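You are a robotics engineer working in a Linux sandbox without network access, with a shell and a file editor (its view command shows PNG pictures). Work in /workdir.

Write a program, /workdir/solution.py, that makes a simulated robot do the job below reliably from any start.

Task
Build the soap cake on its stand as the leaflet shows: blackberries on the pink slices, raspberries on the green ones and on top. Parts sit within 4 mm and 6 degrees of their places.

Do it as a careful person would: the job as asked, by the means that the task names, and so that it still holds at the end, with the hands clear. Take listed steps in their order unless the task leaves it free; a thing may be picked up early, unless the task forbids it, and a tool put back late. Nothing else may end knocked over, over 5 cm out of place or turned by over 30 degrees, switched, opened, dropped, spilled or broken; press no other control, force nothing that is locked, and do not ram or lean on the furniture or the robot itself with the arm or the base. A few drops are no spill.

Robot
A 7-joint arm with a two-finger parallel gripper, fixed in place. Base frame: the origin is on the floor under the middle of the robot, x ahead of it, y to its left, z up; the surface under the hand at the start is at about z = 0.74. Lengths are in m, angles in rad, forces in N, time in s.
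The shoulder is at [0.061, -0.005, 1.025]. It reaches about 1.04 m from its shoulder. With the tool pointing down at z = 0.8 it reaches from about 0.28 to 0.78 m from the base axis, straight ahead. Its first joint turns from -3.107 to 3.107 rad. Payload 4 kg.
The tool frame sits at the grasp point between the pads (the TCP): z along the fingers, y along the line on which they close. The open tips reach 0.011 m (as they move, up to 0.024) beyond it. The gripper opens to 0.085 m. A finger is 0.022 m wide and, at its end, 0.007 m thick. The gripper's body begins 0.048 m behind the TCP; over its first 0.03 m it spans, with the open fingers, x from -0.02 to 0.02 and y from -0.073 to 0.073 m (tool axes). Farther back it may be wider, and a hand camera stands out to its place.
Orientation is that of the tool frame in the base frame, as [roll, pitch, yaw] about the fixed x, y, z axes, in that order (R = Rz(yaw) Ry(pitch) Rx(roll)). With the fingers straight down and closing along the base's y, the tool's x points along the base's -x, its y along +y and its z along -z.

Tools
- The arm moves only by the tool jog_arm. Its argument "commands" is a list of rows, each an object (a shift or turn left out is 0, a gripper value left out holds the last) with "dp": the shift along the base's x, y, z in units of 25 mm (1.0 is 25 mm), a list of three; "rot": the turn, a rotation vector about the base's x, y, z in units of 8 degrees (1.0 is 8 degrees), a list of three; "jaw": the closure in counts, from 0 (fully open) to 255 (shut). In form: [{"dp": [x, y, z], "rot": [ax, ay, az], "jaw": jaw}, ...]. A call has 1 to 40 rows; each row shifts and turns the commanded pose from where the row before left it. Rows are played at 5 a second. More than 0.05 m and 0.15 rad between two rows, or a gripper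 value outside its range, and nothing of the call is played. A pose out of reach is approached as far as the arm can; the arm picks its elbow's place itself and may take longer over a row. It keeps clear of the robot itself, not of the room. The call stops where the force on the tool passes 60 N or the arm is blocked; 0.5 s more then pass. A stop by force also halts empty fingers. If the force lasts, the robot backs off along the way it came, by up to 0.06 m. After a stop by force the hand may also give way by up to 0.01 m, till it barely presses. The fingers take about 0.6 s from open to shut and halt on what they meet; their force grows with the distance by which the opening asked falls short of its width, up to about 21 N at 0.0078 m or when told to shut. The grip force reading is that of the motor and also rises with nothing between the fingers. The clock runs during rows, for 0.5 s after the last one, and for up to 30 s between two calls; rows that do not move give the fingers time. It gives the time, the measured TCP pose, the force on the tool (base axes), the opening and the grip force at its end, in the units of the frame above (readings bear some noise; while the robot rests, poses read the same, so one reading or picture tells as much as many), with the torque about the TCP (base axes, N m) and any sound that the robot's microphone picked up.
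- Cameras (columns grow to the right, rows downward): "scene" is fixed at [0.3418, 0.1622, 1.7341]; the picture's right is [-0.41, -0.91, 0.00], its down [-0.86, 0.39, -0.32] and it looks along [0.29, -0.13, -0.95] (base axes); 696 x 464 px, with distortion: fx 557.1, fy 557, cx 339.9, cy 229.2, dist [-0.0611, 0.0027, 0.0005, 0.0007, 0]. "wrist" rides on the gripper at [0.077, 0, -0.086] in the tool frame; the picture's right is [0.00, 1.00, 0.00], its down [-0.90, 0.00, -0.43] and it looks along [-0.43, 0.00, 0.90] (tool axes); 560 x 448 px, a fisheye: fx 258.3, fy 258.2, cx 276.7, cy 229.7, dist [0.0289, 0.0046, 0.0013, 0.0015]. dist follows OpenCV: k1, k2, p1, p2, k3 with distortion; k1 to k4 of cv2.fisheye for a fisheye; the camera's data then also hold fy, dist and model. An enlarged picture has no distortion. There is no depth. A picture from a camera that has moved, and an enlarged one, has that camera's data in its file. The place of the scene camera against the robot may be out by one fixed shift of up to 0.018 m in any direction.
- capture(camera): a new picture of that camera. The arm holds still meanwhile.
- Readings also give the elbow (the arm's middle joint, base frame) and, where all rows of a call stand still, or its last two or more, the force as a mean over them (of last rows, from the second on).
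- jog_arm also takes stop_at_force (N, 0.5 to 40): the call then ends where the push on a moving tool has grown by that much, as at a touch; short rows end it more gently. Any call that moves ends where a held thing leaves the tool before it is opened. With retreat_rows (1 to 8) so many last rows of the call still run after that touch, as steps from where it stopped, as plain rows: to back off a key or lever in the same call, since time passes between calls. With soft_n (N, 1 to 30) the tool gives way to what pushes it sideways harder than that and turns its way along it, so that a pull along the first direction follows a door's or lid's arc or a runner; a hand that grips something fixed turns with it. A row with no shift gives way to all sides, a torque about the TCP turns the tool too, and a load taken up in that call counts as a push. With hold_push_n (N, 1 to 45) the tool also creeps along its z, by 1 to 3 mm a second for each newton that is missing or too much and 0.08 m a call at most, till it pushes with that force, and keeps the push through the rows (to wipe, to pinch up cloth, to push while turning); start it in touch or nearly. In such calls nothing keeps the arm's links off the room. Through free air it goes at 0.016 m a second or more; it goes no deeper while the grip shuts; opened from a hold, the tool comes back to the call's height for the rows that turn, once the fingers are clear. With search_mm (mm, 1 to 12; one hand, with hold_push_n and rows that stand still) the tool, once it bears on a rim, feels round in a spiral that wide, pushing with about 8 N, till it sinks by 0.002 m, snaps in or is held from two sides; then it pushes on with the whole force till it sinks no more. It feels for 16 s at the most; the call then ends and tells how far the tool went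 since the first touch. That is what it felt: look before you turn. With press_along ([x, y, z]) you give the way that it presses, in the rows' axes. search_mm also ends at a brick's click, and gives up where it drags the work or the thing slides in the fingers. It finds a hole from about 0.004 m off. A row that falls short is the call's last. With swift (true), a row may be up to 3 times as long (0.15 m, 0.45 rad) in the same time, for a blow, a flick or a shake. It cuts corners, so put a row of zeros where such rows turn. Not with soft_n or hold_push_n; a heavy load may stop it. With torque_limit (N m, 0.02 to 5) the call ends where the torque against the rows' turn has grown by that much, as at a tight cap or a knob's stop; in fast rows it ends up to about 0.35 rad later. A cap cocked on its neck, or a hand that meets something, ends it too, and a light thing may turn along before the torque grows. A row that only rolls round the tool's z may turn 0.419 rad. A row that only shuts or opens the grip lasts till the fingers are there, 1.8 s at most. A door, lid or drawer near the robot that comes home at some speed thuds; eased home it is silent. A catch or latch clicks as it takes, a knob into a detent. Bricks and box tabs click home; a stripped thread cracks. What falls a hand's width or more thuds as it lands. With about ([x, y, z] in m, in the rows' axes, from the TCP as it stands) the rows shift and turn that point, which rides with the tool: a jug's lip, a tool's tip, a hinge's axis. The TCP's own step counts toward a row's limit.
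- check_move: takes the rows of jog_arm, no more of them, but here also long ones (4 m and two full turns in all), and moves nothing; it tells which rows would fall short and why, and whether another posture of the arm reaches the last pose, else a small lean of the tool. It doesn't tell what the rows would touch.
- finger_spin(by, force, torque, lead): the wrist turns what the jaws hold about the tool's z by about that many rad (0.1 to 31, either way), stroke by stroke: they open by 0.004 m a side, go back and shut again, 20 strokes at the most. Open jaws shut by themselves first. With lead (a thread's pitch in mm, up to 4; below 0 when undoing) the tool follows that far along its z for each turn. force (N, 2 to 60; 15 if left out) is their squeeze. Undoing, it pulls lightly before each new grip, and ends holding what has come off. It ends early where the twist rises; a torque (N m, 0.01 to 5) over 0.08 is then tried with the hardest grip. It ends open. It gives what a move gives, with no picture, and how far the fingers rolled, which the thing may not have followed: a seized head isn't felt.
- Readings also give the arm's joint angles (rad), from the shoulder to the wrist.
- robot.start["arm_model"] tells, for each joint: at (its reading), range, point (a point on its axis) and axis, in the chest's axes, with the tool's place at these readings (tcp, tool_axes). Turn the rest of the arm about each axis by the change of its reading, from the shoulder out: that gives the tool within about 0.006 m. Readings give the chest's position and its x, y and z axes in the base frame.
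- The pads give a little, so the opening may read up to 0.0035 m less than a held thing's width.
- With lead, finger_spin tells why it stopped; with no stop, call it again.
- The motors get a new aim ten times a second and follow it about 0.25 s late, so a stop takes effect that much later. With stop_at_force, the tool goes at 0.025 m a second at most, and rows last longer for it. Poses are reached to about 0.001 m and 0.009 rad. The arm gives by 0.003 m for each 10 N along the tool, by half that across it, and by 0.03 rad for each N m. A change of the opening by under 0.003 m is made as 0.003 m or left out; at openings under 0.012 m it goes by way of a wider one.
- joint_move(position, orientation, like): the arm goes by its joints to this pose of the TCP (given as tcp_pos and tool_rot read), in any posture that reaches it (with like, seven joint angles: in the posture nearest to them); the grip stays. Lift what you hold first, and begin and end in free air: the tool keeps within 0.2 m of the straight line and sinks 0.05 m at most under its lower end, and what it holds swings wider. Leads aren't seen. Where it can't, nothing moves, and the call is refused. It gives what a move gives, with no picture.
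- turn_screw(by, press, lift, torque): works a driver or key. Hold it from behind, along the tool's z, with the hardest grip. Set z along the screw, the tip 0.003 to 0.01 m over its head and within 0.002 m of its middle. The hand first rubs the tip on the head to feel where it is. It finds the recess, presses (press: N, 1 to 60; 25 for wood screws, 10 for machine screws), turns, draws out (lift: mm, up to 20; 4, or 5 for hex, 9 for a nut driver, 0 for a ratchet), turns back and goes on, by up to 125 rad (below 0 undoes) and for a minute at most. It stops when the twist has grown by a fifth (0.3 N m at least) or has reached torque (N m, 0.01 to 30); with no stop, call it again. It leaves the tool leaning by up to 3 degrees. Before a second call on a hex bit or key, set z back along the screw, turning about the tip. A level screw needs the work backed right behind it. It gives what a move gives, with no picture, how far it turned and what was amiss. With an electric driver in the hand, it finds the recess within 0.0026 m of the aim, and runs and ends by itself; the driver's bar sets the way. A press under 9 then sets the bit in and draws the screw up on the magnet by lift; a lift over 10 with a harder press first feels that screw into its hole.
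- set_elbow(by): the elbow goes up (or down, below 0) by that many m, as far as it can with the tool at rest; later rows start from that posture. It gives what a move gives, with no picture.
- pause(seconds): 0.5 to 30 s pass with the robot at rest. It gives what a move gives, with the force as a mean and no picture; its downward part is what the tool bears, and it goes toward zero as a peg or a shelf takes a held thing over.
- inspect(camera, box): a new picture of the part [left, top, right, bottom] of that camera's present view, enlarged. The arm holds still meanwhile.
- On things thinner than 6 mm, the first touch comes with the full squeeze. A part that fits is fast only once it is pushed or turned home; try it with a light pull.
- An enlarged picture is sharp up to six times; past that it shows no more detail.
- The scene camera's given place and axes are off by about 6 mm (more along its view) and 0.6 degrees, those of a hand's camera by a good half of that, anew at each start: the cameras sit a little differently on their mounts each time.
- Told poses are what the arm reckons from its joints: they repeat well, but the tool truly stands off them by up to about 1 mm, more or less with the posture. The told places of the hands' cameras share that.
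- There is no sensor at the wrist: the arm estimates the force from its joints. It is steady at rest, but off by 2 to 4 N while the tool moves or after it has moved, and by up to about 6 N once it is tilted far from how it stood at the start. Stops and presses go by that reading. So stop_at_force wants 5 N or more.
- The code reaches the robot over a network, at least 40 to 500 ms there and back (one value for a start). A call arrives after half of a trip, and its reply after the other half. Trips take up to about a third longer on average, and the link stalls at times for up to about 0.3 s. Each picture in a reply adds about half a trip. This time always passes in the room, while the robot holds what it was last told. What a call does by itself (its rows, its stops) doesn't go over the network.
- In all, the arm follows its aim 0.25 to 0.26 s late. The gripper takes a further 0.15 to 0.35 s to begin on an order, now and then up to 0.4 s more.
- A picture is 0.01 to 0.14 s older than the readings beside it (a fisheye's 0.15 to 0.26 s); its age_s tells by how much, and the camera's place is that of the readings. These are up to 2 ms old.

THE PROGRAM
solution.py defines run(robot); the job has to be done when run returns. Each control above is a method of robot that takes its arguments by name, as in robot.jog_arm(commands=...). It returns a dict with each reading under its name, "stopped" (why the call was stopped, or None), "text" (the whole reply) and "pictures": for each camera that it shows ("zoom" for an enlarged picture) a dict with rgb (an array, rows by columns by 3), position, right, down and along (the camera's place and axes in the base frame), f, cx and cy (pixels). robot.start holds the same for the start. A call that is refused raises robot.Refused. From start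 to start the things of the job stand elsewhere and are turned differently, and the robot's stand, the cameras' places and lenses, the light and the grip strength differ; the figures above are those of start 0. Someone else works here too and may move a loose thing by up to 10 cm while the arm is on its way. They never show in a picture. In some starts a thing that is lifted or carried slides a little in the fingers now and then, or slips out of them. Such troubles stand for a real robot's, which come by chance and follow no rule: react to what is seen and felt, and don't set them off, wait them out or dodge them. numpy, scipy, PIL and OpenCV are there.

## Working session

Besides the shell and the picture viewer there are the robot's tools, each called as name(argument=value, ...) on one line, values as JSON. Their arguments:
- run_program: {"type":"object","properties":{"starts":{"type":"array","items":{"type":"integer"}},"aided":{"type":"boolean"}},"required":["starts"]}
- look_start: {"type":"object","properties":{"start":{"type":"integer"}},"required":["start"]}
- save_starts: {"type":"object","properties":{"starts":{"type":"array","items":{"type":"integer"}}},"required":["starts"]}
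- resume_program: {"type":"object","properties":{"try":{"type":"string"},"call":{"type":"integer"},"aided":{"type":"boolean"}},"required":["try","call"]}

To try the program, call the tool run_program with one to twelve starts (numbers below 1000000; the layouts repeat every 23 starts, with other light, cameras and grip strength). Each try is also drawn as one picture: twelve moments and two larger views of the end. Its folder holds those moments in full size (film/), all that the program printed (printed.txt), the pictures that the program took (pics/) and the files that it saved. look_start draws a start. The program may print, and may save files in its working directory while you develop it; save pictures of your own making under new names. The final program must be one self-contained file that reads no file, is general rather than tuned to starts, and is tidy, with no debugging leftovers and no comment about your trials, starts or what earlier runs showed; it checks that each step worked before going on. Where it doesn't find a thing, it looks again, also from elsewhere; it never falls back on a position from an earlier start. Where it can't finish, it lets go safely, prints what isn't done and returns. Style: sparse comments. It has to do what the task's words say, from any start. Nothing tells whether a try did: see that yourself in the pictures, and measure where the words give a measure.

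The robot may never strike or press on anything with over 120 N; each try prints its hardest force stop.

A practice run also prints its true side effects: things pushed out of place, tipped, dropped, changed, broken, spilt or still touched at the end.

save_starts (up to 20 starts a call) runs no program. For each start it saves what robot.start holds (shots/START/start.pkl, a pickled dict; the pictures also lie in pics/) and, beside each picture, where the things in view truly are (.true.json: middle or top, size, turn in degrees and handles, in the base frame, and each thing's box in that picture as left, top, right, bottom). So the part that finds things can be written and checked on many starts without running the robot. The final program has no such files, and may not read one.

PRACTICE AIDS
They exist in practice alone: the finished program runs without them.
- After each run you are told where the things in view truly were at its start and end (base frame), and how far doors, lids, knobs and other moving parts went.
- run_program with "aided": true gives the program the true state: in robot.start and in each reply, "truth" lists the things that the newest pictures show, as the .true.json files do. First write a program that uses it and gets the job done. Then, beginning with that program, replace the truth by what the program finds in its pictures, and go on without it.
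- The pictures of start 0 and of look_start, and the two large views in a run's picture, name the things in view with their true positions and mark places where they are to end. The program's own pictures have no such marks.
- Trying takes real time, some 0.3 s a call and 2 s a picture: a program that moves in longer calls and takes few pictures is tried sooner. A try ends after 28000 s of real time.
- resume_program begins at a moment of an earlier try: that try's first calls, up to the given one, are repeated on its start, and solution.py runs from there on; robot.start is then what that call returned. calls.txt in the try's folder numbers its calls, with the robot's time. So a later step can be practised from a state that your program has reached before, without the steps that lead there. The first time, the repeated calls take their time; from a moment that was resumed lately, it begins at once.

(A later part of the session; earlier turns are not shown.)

View /workdir/tmp/m.png

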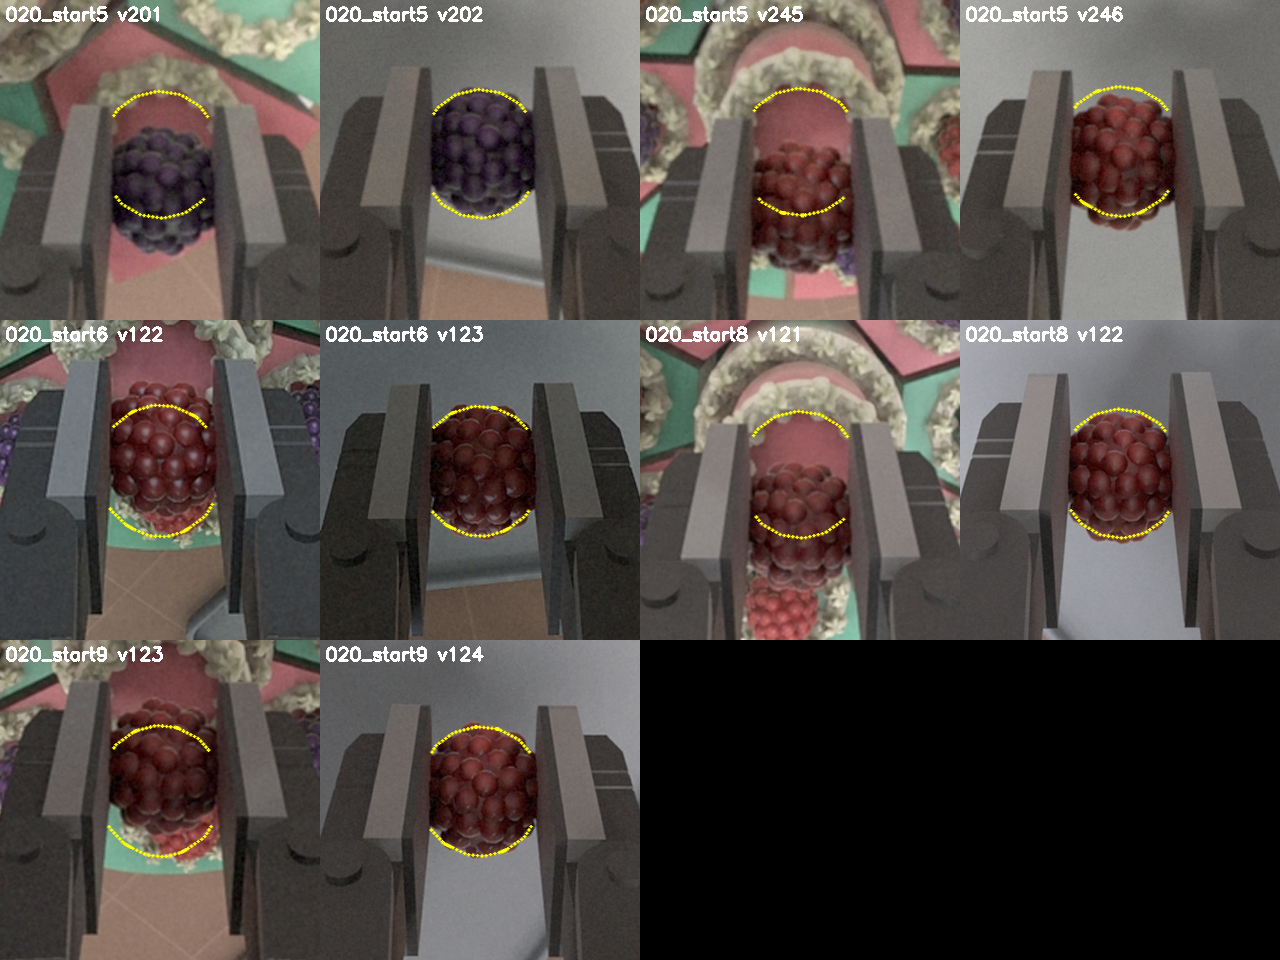

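```bash
cd /workdir && wc -l src/*.py && cat mk.sh && cat src/a_geometry.py src/b_vision.py
```

```text
  296 src/a_geometry.py
  404 src/b_vision.py
  296 src/c_bench.py
  131 src/d_arm.py
  123 src/e_plan.py
  478 src/f_job.py
   82 src/z_debug.py
 1810 total
#!/bin/bash
cd /workdir && cat src/[a-y]_*.py src/z_debug.py $1 > solution.py && python -m py_compile solution.py && wc -l solution.py
"""Builds the soap cake on its stand, guided by the wrist camera.

Every part has a small 3-D model. Its colours find it in a picture and its edges
give its pose: on the table, in the fingers and at last on the cake.
"""
import functools
import itertools

import cv2
import numpy as np
from scipy.spatial import ConvexHull
from scipy.spatial.transform import Rotation

TABLE = 0.740
TRAY_FLOOR = 0.004
STAND_FLOOR = 0.046
SLICE_RADIUS = 0.056
RING_HEIGHT = 0.007
BERRY_MIDDLE = 0.009
TOLERANCE, TURN_TOLERANCE = 0.004, np.radians(6)
UP = np.array([0.0, 0.0, 1.0])
FLIP = np.diag([1.0, -1.0, -1.0, 1.0])


# ---------------------------------------------------------------- geometry

def wrap(angle, period=2 * np.pi):
    return (angle + period / 2) % period - period / 2


def unit(v):
    return v / (np.linalg.norm(v, axis=-1, keepdims=True) + 1e-12)


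def frame(position=(0, 0, 0), yaw=0.0, pitch=0.0, roll=0.0):
    pose = np.eye(4)
    pose[:3, :3] = Rotation.from_euler("ZYX", [yaw, pitch, roll]).as_matrix()
    pose[:3, 3] = position
    return pose


def shifted(pose, by):
    pose = pose.copy()
    pose[:3, 3] += by
    return pose


def twist(step, centre=np.zeros(3)):
    """The motion that turns by step[3:] about centre and shifts by step[:3]."""
    pose = np.eye(4)
    pose[:3, :3] = Rotation.from_rotvec(step[3:]).as_matrix()
    pose[:3, 3] = step[:3] + centre - pose[:3, :3] @ centre
    return pose


def inverse(pose):
    return np.linalg.inv(pose)


def apply(pose, points):
    return points @ pose[:3, :3].T + pose[:3, 3]


def turn_between(a, b):
    return Rotation.from_matrix(b[:3, :3] @ a[:3, :3].T).as_rotvec()


def yaw_of(pose):
    return np.arctan2(pose[1, 0], pose[0, 0])


def tilt_of(pose):
    return np.arccos(np.clip(pose[2, 2], -1, 1))


def circle(radius, z=0.0, count=36, x=0.0):
    angles = np.arange(count) * 2 * np.pi / count
    return np.c_[x + radius * np.cos(angles), radius * np.sin(angles), np.full(count, z)]


def lathe(profile, count=36, x=0.0):
    return np.vstack([circle(r, z, count, x) for r, z in profile])


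def box(xs, ys, zs):
    return np.array(list(itertools.product(xs, ys, zs)), float)


def along_loop(corners, spacing):
    """Evenly spaced points on a closed polygon, with its direction at each."""
    sides = np.roll(corners, -1, axis=0) - corners
    lengths = np.linalg.norm(sides, axis=1)
    ends = np.cumsum(lengths)
    at = np.arange(spacing / 2, ends[-1], spacing)
    side = np.searchsorted(ends, at)
    directions = unit(sides)[side]
    return corners[side] + directions * (at - ends[side] + lengths[side])[:, None], directions


class Solid:
    """A convex body."""

    def __init__(self, points):
        hull = ConvexHull(points)
        self.corners = points[hull.vertices]
        _, first = np.unique(hull.equations.round(4) + 0.0, axis=0, return_index=True)
        self.normals, self.offsets = hull.equations[first, :3], hull.equations[first, 3]
        self.middle = (points.min(0) + points.max(0)) / 2
        self.radius = np.linalg.norm(points - self.middle, axis=1).max()

    def distance(self, points):
        return (points @ self.normals.T + self.offsets).max(-1)

    def exit(self, points, directions, margin=0.0):
        """How far each ray runs till it leaves the body; 0 where it misses."""
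        gap = margin - points @ self.normals.T - self.offsets
        rate = directions @ self.normals.T + 1e-12
        enter = np.where(rate < 0, gap / rate, -np.inf).max(-1)
        leave = np.where(rate > 0, gap / rate, np.inf).min(-1)
        return np.where(enter < leave, np.maximum(leave, 0), 0)


# ---------------------------------------------------------------- the parts

MAT, TRAY, STEEL, PAPER, CREAM, PINK, GREEN, RED, PURPLE, OTHER, HIDDEN = range(11)

# Hues are (log R/G, log B/G) less those of the mat.
HUES = {
    MAT: [(0, 0), (0.08, -0.05), (0.06, 0.06)],
    TRAY: [(-0.28, 0.19)],
    STEEL: [(-0.365, 0.245)],
    PAPER: [(-0.21, 0.11)],
    CREAM: [(-0.21, 0.02), (-0.26, -0.12), (-0.15, -0.02), (-0.33, -0.02)],
    PINK: [(0.33, 0.21), (0.48, 0.2)],
    GREEN: [(-0.75, -0.03)],
    RED: [(0.72, 0.12), (1.0, 0.1)],
    PURPLE: [(0.0, 0.56), (0.2, 0.85)],
    OTHER: [(-0.52, 0.42), (-0.1, -0.22), (0.28, -0.28)],
}
PUREST = {STEEL: (-0.42, 0.28), CREAM: (-0.26, -0.03), PINK: (0.65, 0.2),
          GREEN: (-0.95, -0.05), RED: (1.1, 0.1), PURPLE: (0.3, 1.0)}


class Kind:
    """The model of a part, with its origin in the middle of its foot and z up."""

    def __init__(self, name, colour, body, width=0.0, grip_height=0.0, seat=0.0):
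        self.name, self.colour = name, colour
        self.width, self.grip_height, self.seat = width, grip_height, seat
        self.body = self.solid = Solid(body)
        self.height = body[:, 2].max()
        self.ring = None
        self.round = True
        self.spots = np.zeros((0, 8))   # point, normal, colour, area
        self.lines = np.zeros((0, 9))   # point, direction away from the colour, normal

    def add_spots(self, points, normals, colour, area):
        rest = np.broadcast_to(normals, points.shape), np.tile([colour, area], (len(points), 1))
        self.spots = np.vstack([self.spots, np.hstack([points, *rest])])

    def add_line(self, points, away, normals):
        rest = np.broadcast_to(away, points.shape), np.broadcast_to(normals, points.shape)
        self.lines = np.vstack([self.lines, np.hstack([points, *rest])])

    def add_faces(self, outline, levels, ring_x, ring_inner):
        """Colours of a prism with a ring of piped cream on its top."""
        pitch = np.ptp(outline[:, 0]) / 11
        rim, directions = along_loop(outline, 1.5 * pitch)
        for z in levels:
            self.add_spots(rim + z * UP, np.cross(directions, UP), self.colour, 3)
        steps = np.arange(-7, 8) * pitch
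        grid = box(steps, steps, [0])
        grid = grid[self.body.distance(grid + self.height / 2 * UP) < -0.002]
        radius = np.hypot(grid[:, 0] - ring_x, grid[:, 1])
        bare = (radius < ring_inner - 0.002) | (radius > ring_inner + 0.009)
        self.add_spots(grid[::2], -UP, self.colour, 2)
        self.add_spots(grid[bare] + self.height * UP, UP, self.colour, 1.5)

        top, out = self.height, circle(1, count=18)
        self.add_spots(circle(ring_inner + 0.0037, top + 0.005, 18, ring_x), UP, CREAM, 2.5)
        self.add_spots(circle(ring_inner + 0.005, top + 0.004, 18, ring_x), unit(out + 0.3 * UP), CREAM, 2)
        ring = lathe([(ring_inner + 0.0078, top), (ring_inner + 0.0078, top + 0.004),
                      (ring_inner + 0.005, top + RING_HEIGHT)], 16, ring_x)
        self.ring = Solid(ring)
        self.solid = Solid(np.vstack([self.body.corners, ring]))


def slice_kind(name, colour):
    inner, outer, gap, half, height = 0.030, 0.082, 0.0015, np.pi / 8, 0.047
    nose = inner * np.tan(half) - gap / np.cos(half)
    arc = np.linspace(-1, 1, 7) * (half - gap / outer)
    outline = np.vstack([[inner, nose, 0], [inner, -nose, 0],
                         outer * np.c_[np.cos(arc), np.sin(arc), 0 * arc]]) - [SLICE_RADIUS, 0, 0]
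    kind = Kind(name, colour, np.vstack([outline, outline + height * UP]), 0.052, 0.025, 0.0012)
    kind.round = False
    kind.add_faces(outline, (0.007, 0.023, 0.040), kind.seat, 0.012)
    rim, directions = along_loop(outline, 0.005)
    for stripe, side in itertools.product((0.0148, 0.0315), (-1, 1)):
        kind.add_line(rim + (stripe + 0.0022 * side) * UP, -side * UP, np.cross(directions, UP))
    return kind


def drum_kind(name, colour, radius, height, ring_inner, grip_height):
    profile = [(radius - 0.0018, 0), (radius, 0.0018), (radius, height)]
    kind = Kind(name, colour, lathe(profile, 24), 2 * radius, grip_height)
    kind.add_faces(circle(radius), height * np.array([0.5, 0.7, 0.9]), 0, ring_inner)
    if colour == CREAM:
        profile += [(radius - 0.0012, height + 0.004), (radius - 0.004, height + 0.006)]
        kind.body, kind.ring = Solid(lathe(profile, 24)), None
    else:
        kind.add_line(circle(radius, height), UP, circle(1))
        kind.add_line(circle(ring_inner, height + 0.002), circle(1), UP)
    return kind


def berry_kind(name, colour):
    body = lathe([(0.0094, 0), (0.0107, 0.003), (0.0109, 0.0075), (0.01, 0.012), (0.0076, 0.016),
                  (0.0043, 0.0188), (0.001, 0.0198)], 16)
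    kind = Kind(name, colour, body, 0.02, 0.002)
    outward = unit(body - BERRY_MIDDLE * UP)
    kind.add_spots(body - 0.0015 * outward, outward, colour, 1)
    kind.solid = Solid(lathe([(0.011, 0), (0.011, 0.012), (0.005, 0.021)], 8))
    return kind


def stand_kind():
    kind = Kind("stand", STEEL, lathe([(0.094, 0.037), (0.094, 0.045), (0.0915, 0.052)], 60))
    kind.solid = Solid(lathe([(0.095, 0), (0.095, 0.052)], 24))
    return kind


PINK_SLICE = slice_kind("pink slice", PINK)
GREEN_SLICE = slice_kind("green slice", GREEN)
CORE = drum_kind("core", CREAM, 0.0281, 0.069, 0.020, 0.056)
TIER = drum_kind("tier", PINK, 0.0187, 0.028, 0.0112, 0.010)
BLACKBERRY = berry_kind("blackberry", PURPLE)
RASPBERRY = berry_kind("raspberry", RED)
STAND = stand_kind()
KINDS = (PINK_SLICE, GREEN_SLICE, CORE, TIER, BLACKBERRY, RASPBERRY)
SLICES, BERRIES = KINDS[:2], KINDS[4:]


class Part:
    def __init__(self, kind, pose):
        self.kind, self.pose = kind, pose
        self.match = 1.0
        self.doubtful = kind in BERRIES   # a berry on its side looks much like one that stands

    @property
    def middle(self):
        return apply(self.pose, self.kind.solid.middle)

    @property
    def corners(self):
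        return apply(self.pose, self.kind.solid.corners)

    def distance(self, points):
        return self.kind.solid.distance(apply(inverse(self.pose), points))

    def exit(self, points, directions, margin=0.0):
        local = apply(inverse(self.pose), points)
        return self.kind.solid.exit(local, directions @ self.pose[:3, :3], margin)


# ---------------------------------------------------------------- the hand

def tip_depth(opening):
    """How far the fingertips reach beyond the TCP."""
    return np.sqrt(0.05715 ** 2 - (opening / 2 - 0.0051) ** 2) - 0.0325


def finger_pieces(opening):
    """Corner points of the convex pieces of both fingers and the palm, in tool axes."""
    y, z = opening / 2, tip_depth(opening)
    tip = box((-0.011, 0.011), (y, y + 0.007), [z])
    pad = box((-0.011, 0.011), (y, y + 0.012), [z - 0.032])
    joint = box((-0.014, 0.014), (y + 0.002, y + 0.031), [z - 0.047])
    link = box((-0.020, 0.020), (y + 0.010, y + 0.031), [z - 0.043])
    root = box((-0.020, 0.020), (0.006, max(0.045, y + 0.031)), [-0.070])
    pieces = [np.vstack(pair) for pair in ((tip, pad), (pad, joint), (link, root))]
    pieces += [piece * [1, -1, 1] for piece in pieces]
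    return pieces + [box((-0.020, 0.020), (-0.04, 0.04), (-0.048, -0.078))]


@functools.lru_cache(maxsize=64)
def hand_points(opening):
    """Points on the fingers, the body, the wrist and the camera, in tool axes."""
    body = box((-0.04, 0.04), (-0.045, 0.045), (-0.075, -0.16))
    camera = box((0.04, 0.102), (-0.025, 0.025), (-0.072, -0.125))
    wrist = box((-0.04, 0.04), (-0.04, 0.04), (-0.2, -0.31))
    corners = np.array(finger_pieces(opening) + [body, wrist, camera])
    a, b = np.triu_indices(8, 1)
    points = [corners, (corners[:, a] + corners[:, b]) / 2]
    return np.unique(np.concatenate(points, axis=1).reshape(-1, 3).round(4), axis=0)


# ---------------------------------------------------------------- seeing

def colour_table():
    names = np.array([name for name, hues in HUES.items() for _ in hues], np.uint8)
    hues = np.concatenate(list(HUES.values()))
    grid = np.stack(np.mgrid[-128:128, -128:128], -1) / 100
    return names[np.linalg.norm(grid[:, :, None] - hues, axis=-1).argmin(-1)]


COLOUR_TABLE = colour_table()
LIKENESS = np.eye(HIDDEN + 1)   # of the colour expected and the colour seen
LIKENESS[CREAM, PAPER] = LIKENESS[RED, PINK] = LIKENESS[PINK, RED] = 0.7
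LIKENESS[PINK, MAT] = LIKENESS[CREAM, TRAY] = 0.25


def log_colours(rgb):
    """The hue and the brightness of each pixel."""
    log = np.log(cv2.GaussianBlur(rgb.astype(np.float32), (0, 0), 0.8) + 2)
    return log[..., ::2] - log[..., 1:2], log.mean(-1)


def camera_pose(picture):
    pose = np.eye(4)
    axes = np.array([picture["right"], picture["down"], picture["along"]]).T
    pose[:3, :3] = Rotation.from_matrix(axes).as_matrix()
    pose[:3, 3] = picture["position"]
    return pose


class Camera:
    """What is known of the wrist camera: its told mount, that mount's error, its colour cast."""

    def __init__(self, picture, tool):
        self.lens = picture
        self.mount = inverse(tool) @ camera_pose(picture)
        self.error = np.eye(4)
        self.cast = np.zeros(2, np.float32)

    def balance(self, views):
        """Takes the colour cast from the mat, the commonest reddish brown."""
        hues = np.vstack([view.hue[::4, ::4].reshape(-1, 2) for view in views])
        self.cast[:] = 0.24, -0.15
        for radius in (0.17, 0.12, 0.08, 0.05):
            self.cast[:] = np.median(hues[np.linalg.norm(hues - self.cast, axis=1) < radius], 0)
        for view in views:
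            view.sort_colours()

    def window(self, tool, points):
        """A square of the fisheye picture that holds these points."""
        local = apply(inverse(tool @ self.mount), points)
        angle = np.arccos(unit(local)[:, 2:])
        pixels = unit(local[:, :2]) * angle * (1 + self.lens["dist"][0] * angle ** 2)
        pixels = pixels * self.lens["f"] + [self.lens["cx"], self.lens["cy"]]
        middle = (pixels.min(0) + pixels.max(0)) / 2
        half = np.clip(np.ptp(pixels, axis=0).max() / 2, 45, 165)
        height, width = self.lens["rgb"].shape[:2]
        middle = np.clip(middle, half + 20, [width - half - 20, height - half - 20])
        return [int(v) for v in np.r_[middle - half, middle + half]]


class View:
    """An enlarged wrist picture, sorted into colours."""

    def __init__(self, camera, picture, tool, opening):
        self.camera, self.tool = camera, tool
        self.f, self.centre = picture["f"], np.array([picture["cx"], picture["cy"]])
        self.hue, self.light = log_colours(picture["rgb"])
        self.opening = opening
        self.sort_colours()

    def sort_colours(self):
        self.hidden = np.zeros(self.light.shape, np.uint8)
        for piece in finger_pieces(self.opening):
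            self.paint(self.hidden, apply(self.tool, piece), 1, margin=0.001)
        self.hidden[[0, -1]] = self.hidden[:, [0, -1]] = 1
        tints = self.hue[::4, ::4][self.hidden[::4, ::4] == 0] - self.camera.cast
        mat = tints[np.linalg.norm(tints, axis=1) < 0.13]
< truncated lines 385-420 >
...n=0.0):
        """Fills the outline of a convex body."""
        outline = cv2.convexHull(np.clip(self.pixels(points), -9999, 9999).round().astype(np.int32))
        cv2.fillConvexPoly(image, outline, value)
        if margin:
            thickness = 2 * margin / self.pixel_size(points.mean(0))
            cv2.polylines(image, [outline], True, value, int(np.clip(thickness, 1, 200)))

    def foreign(self, kind, lanes):
        """How unlike a kind's colour the picture is along lines of pixels, side by side."""
        hue = np.mean([self.sample(self.hue, lane) for lane in lanes], 0) - self.cast
        foreign = np.linalg.norm(hue - PUREST[kind.colour], axis=-1)
        if kind in BERRIES:
            foreign = np.maximum(foreign, 0.45)
        if kind is BLACKBERRY:
            foreign += 0.3 * np.mean([self.sample(self.light, lane) for lane in lanes], 0)
        return foreign

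    @staticmethod
    def sample(image, pixels):
        pixels = pixels.astype(np.float32)
        return cv2.remap(image, pixels[..., 0], pixels[..., 1], cv2.INTER_LINEAR,
                         borderMode=cv2.BORDER_REPLICATE)


def screened(eye, points, others):
    """Which of the points lie behind other parts."""
    toward = unit(eye - points)
    hidden = np.zeros(len(points), bool)
    for other in others:
        hidden |= other.exit(points, toward, 0.0005) > 0.002
    return hidden


def agreement(view, kind, poses, others=()):
    """For each pose, the share of the model that shows its colour and the share in sight."""
    spots, turns = kind.spots, poses[:, :3, :3].transpose(0, 2, 1)
    points = spots[:, :3] @ turns + poses[:, None, :3, 3]
    facing = (spots[:, 3:6] @ turns * unit(view.eye - points[:, :1])).sum(-1)
    weights = np.maximum(facing, 0) * spots[:, 7]
    colours = view.colours_at(points)
    seen = weights * (colours != HIDDEN)
    if others:
        seen *= ~screened(view.eye, points.mean(0), others)
    total = weights.sum(1)
    matching = (seen * LIKENESS[spots[:, 6].astype(int), colours]).sum(1)
    return (matching + 0.5 * 0.02 * total) / (seen.sum(1) + 0.02 * total), seen.sum(1) / total


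def best_pose(view, kind, poses, span, step, axes=np.eye(3)[:2], others=()):
    """The best match among the poses, each shifted over ever finer grids along two axes."""
    poses = np.array(poses)
    for keep in (8, 3, 1):
        steps = np.arange(-span, span + step / 2, step)
        shifts = box(steps, steps, [0])[:, :2] @ axes
        tried = np.repeat(poses[:, None], len(shifts), axis=1)
        tried[..., :3, 3] += shifts
        share, seen = agreement(view, kind, tried.reshape(-1, 4, 4), others)
        scores = (share * (0.7 + 0.3 * seen)).reshape(len(poses), -1) - np.linalg.norm(shifts, axis=1)
        best = np.argsort(-scores.max(1))[:keep]
        poses = tried[best, scores[best].argmax(1)]
        span, step = step, step / 2
    return poses[0], scores.max()


def any_poses(views, kind, centre):
    """Poses near the centre, any way up, that match all the views well."""
    random = np.random.default_rng(0)
    turning = kind not in BERRIES

    def scatter(poses, count, shift, turn):
        poses = np.repeat(poses, count, axis=0)
        middles = poses[:, :3, :3] @ kind.solid.middle + poses[:, :3, 3]
        turns = Rotation.from_rotvec(random.normal(0, turn * turning, (len(poses), 3))).as_matrix()
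        poses[:, :3, :3] = turns @ poses[:, :3, :3]
        poses[:, :3, 3] = random.normal(middles, shift) - poses[:, :3, :3] @ kind.solid.middle
        return poses.reshape(-1, count, 4, 4)

    tried = scatter(frame(centre - kind.solid.middle)[None], 4000, 0.006, 9).reshape(-1, 1, 4, 4)
    for keep, scale in ((80, 1), (60, 0.8), (40, 0.6), (25, 0.4), (15, 0.25), (12, 0.15), (10, 0)):
        results = [agreement(view, kind, tried.reshape(-1, 4, 4)) for view in views]
        scores = sum(share * (0.7 + 0.3 * seen) for share, seen in results).reshape(len(tried), -1)
        best = np.argsort(-scores.max(1))[:600]
        poses = tried[best, scores[best].argmax(1)]
        axes = poses[:, :3, 2 * kind.round:3].reshape(len(poses), -1)
        repeats = np.triu(np.linalg.norm(axes - axes[:, None], axis=-1) < 0.35, 1).any(0)
        poses = poses[~repeats][:keep]
        tried = np.hstack([poses[:, None], scatter(poses, 50, 0.005 * scale, 0.22 * scale)])
    return poses


def colour_share(views, part, others=()):
    """The share of the part in sight that shows its colours, and the most of it that a view shows."""
    share, seen = np.array([agreement(view, part.kind, part.pose[None], others) for view in views])[..., 0].T
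    return np.average(share, weights=seen + 1e-6), seen.max()


def spill(view, part):
    """The share of a band round the part's outline that has the part's colour too."""
    points = along_loop(view.silhouette(part.corners), 0.002)[0]
    outward = points - part.middle
    sight = unit(part.middle - view.eye)
    outward = unit(outward - np.outer(outward @ sight, sight))
    return np.mean(view.colours_at(points + 0.004 * outward) == part.kind.colour)


def spun(pose, centre, angles):
    return [twist(np.r_[0, 0, 0, angle * UP], centre) @ pose for angle in angles]


def model_edges(view, part, others):
    """Points on the part's visible edges, and in the picture the way out of its colour."""
    kind = part.kind
    corners = apply(part.pose, kind.body.corners)
    points, directions = along_loop(view.silhouette(corners), kind.body.radius / 18)
    away = np.cross(directions, view.eye - points)
    away *= np.sign(((points - corners.mean(0)) * away).sum(1))[:, None]
    if kind.ring:
        eye, local = apply(inverse(part.pose), view.eye), apply(inverse(part.pose), points)
        beyond = local - 0.03 * unit(eye - local)
        clear = kind.ring.exit(beyond, unit(eye - local), 0.0012) == 0
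        points, away = points[clear], away[clear]

    lines = apply(part.pose, kind.lines[:, :3])
    line_away, normals = (kind.lines[:, k:k + 3] @ part.pose[:3, :3].T for k in (3, 6))
    toward = unit(view.eye - lines)
    across = np.cross(np.cross(line_away, normals), toward)
    across *= np.sign((across * line_away).sum(1))[:, None]
    facing = (normals * toward).sum(1) > 0.25
    points, away = np.vstack([points, lines[facing]]), unit(np.vstack([away, across[facing]]))

    keep = (view.colours_at(points) != HIDDEN) & ~screened(view.eye, points, others)
    return points[keep], unit(away[keep] @ view.pose[:3, :2])


def find_edges(view, part, reach, others=()):
    """Model points, the normals of the sight planes through the edges found near them, and
    how many points were tried."""
    points, outward = model_edges(view, part, others)
    if not len(points):
        return points, points, 0
    pixels, sideways = view.pixels(points), outward[:, ::-1] * [1, -1]
    reach = reach / view.pixel_size(points)[:, None]
    step = np.maximum(reach / 14, 0.5)
    offsets = step * np.arange(-18, 19)
    line = pixels[:, None] + offsets[..., None] * outward[:, None]
    lanes = [line + (k * step * sideways)[:, None] for k in (-3, 0, 3)]
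    foreign = view.foreign(part.kind, lanes)

    def rise(values):
        sums = values[:, :-2] + values[:, 1:-1] + values[:, 2:]
        return (sums[:, 4:] - sums[:, :-4]) / 3

    strength = rise(foreign)
    if part.kind.colour == CREAM:
        strength += 0.15 * abs(rise(view.sample(view.light, line)))
    elif part.kind in SLICES:   # the dark gap to the next slice has much the same hue
        strength += 0.9 * np.maximum(-rise(view.sample(view.light, line)), 0)
    covered = view.sample(view.hidden, line)
    strength[(covered[:, :-6] | covered[:, 6:]) > 0] = 0
    offsets, rows = offsets[:, 3:-3], np.arange(len(points))
    peak = (strength * np.exp(-(offsets / np.maximum(reach, 3)) ** 2))[:, 1:-1].argmax(1) + 1
    before, top, after = (strength[rows, peak + k] for k in (-1, 0, 1))
    between = np.clip((after - before) / (2 * np.maximum(2 * top - before - after, 1e-6)), -1, 1)
    found = pixels + outward * (offsets[rows, peak] + between * step[:, 0])[:, None]
    normals = unit(np.cross(view.rays(found), view.rays(found + sideways)))
    return points[top > 0.035], normals[top > 0.035], len(points)


def best_outline(views, part, shifts, others=()):
    """The pose, among shifted ones, at which a berry's outline shows the most contrast."""
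    scores = -2 * np.linalg.norm(shifts, axis=1)
    for view in views:
        points, outward = model_edges(view, part, others)
        if len(points):
            pixels, step = view.pixels(points + shifts[:, None]), 0.001 * outward / view.pixel_size(part.middle)
            inside, outside = ([pixels + side * k * step for k in (0.7, 1.5, 2.5)] for side in (-1, 1))
            contrast = view.foreign(part.kind, outside) - view.foreign(part.kind, inside)
            clear = (view.sample(view.hidden, inside[-1]) | view.sample(view.hidden, outside[-1])) == 0
            scores += (contrast * clear).sum(1) / 100
    return shifted(part.pose, shifts[scores.argmax()])


def bare_foot(views, berry, others=()):
    """The pose of a berry whose smooth foot shows, else None, and whether all its sides were in sight."""
    centre = apply(berry.pose, BERRY_MIDDLE * UP)
    poses = np.array([frame(centre, yaw, np.radians(104)) @ frame(-BERRY_MIDDLE * UP)
                      for yaw in np.radians(range(0, 360, 4))])
    foot = np.vstack([circle(0.002, count=6), circle(0.004, count=10), circle(0.0055, count=14)])
    points = foot @ poses[:, :3, :3].transpose(0, 2, 1) + poses[:, None, :3, 3]
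    skin = apply(berry.pose, berry.kind.spots[:, :3])
    total, weight = np.zeros((2, len(poses)))
    for view in views:
        blur = 0.001 / view.pixel_size(centre)
        fine, coarse = (cv2.GaussianBlur(view.light, (0, 0), k * blur) for k in (0.25, 0.8))
        rough = abs(fine - coarse)
        toward = unit(view.eye - centre)
        clear = (view.colours_at(skin) != HIDDEN) & ~screened(view.eye, skin, others)
        facing = unit(skin - centre) @ toward > 0.5
        if clear[facing].mean() > 0.8:
            usual = view.sample(rough, view.pixels(skin[clear & facing])[None]).mean()
            shown = np.maximum(-poses[:, :3, 2] @ toward - 0.3, 0)
            total += shown * view.sample(rough, view.pixels(points)).mean(1) / usual
            weight += shown
    roughness = (total + 0.1) / (weight + 0.1)
    note("foot", views[0], [Part(berry.kind, poses[roughness.argmin()])], rough=roughness.min(), weight=weight.min(), n=len(views), yaw=np.degrees(yaw_of(poses[roughness.argmin()] @ frame(pitch=-np.pi / 2))))
    return poses[roughness.argmin()] if roughness.min() < 0.6 else None, weight.min() > 0.25


def robust_weights(misses, pixel, reach):
    noise = np.maximum(np.maximum(0.0003, 0.6 * pixel), reach / 5)
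    return 1 / np.hypot(noise, misses) / 2


def fit(parts, views, spread, axes=np.eye(3), reaches=(0.005, 0.003, 0.002, 0.0015), others=()):
    """Moves the parts as one onto their edges and tells which share of the edges fits.

    spread is how far they may be off, along and about the axes."""
    prior = np.kron(np.eye(2), axes.T) / np.maximum(spread, 1e-6)[:, None]
    centre, total, share = parts[0].middle, np.zeros(6), 0.0
    for reach in reaches:
        found, tried = [], 0
        for view, part in itertools.product(views, parts):
            screens = [other for other in (*parts, *others) if other is not part]
            points, normals, count = find_edges(view, part, reach, screens)
            found.append(np.c_[normals, np.cross(points - centre, normals),
                               ((points - view.eye) * normals).sum(1), view.pixel_size(points)])
            tried += count
        found = np.vstack(found)
        slopes, misses, pixel = found[:, :6], found[:, 6], found[:, 7]
        step = np.zeros(6)
        for _ in range(4):
            weights = robust_weights(misses + slopes @ step, pixel, reach)
            step = np.linalg.lstsq(np.vstack([slopes * weights[:, None], prior]),
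                                   -np.r_[misses * weights, prior @ total], rcond=None)[0]
        for part in parts:
            part.pose = twist(step, centre) @ part.pose
        centre, total = centre + step[:3], total + step
        share = (abs(misses + slopes @ step) < np.maximum(0.001, 1.5 * pixel)).sum() / max(tried, 20)
    return share


def fit_berry(berry, views, span, others):
    """Moves a berry by up to span onto its outline and tells which share of that fits."""
    steps = np.arange(-span, span + 0.0005, 0.001)
    berry.pose = best_outline(views, berry, box(steps, steps, [0]), others)
    spread = np.array([0.002, 0.002, 0.002 * (len(views) > 1), 0, 0, 0])
    return fit([berry], views, spread, reaches=(0.002, 0.0015), others=others)


def calibrate(camera, stand, views):
    """Finds the error of the camera's mount and the stand's place from views of its rim."""
    spread = np.array([0.005] * 3 + [0.01] * 3 + [0.05, 0.05, 0.0005])
    total, share = np.zeros(9), 0.0
    for reach in (0.012, 0.008, 0.005, 0.003, 0.002, 0.002):
        found, tried = [], 0
        for view in views:
            points, normals, count = find_edges(view, stand, reach)
            sight, axes = points - view.eye, view.pose[:3, :3]
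            found.append(np.c_[-normals @ axes, np.cross(normals, sight) @ axes, normals,
                               (sight * normals).sum(1), view.pixel_size(points)])
            tried += count
        found = np.vstack(found)
        slopes, misses, pixel = found[:, :9], found[:, 9], found[:, 10]
        step = np.zeros(9)
        for _ in range(4):
            weights = robust_weights(misses + slopes @ step, pixel, reach) / 3
            step = np.linalg.lstsq(np.vstack([slopes * weights[:, None], np.diag(1 / spread)]),
                                   -np.r_[misses * weights, total / spread], rcond=None)[0]
        camera.error = camera.error @ twist(step[:6])
        stand.pose = shifted(stand.pose, step[6:])
        total += step
        share = (abs(misses + slopes @ step) < 0.001).sum() / max(tried, 20)
    return share


def rib_yaw(stand, views):
    """The stand's turn, within half a slice of the base's axes, from its eight ribs."""
    angles = np.radians(np.arange(0, 360, 0.25))
    spokes = np.c_[np.cos(angles), np.sin(angles), 0 * angles]
    points = np.linspace(0.040, 0.076, 20)[:, None, None] * spokes
    points += stand.pose[:3, 3] + (STAND_FLOOR + 0.002) * UP
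    contrast = 0
    for view in views:
        light = view.sample(view.light, view.pixels(points))
        ridge = abs(light - (np.roll(light, 14, 1) + np.roll(light, -14, 1)) / 2)
        contrast += np.minimum(ridge, 0.15) * (view.colours_at(points) != HIDDEN)
    folded = contrast.mean(0).reshape(8, -1).mean(0)
    folded = sum(np.roll(folded, k) * np.exp(-(k / 10) ** 2) for k in range(-25, 26))
    return wrap(angles[folded.argmax()] - np.pi / 8, np.pi / 4)
```

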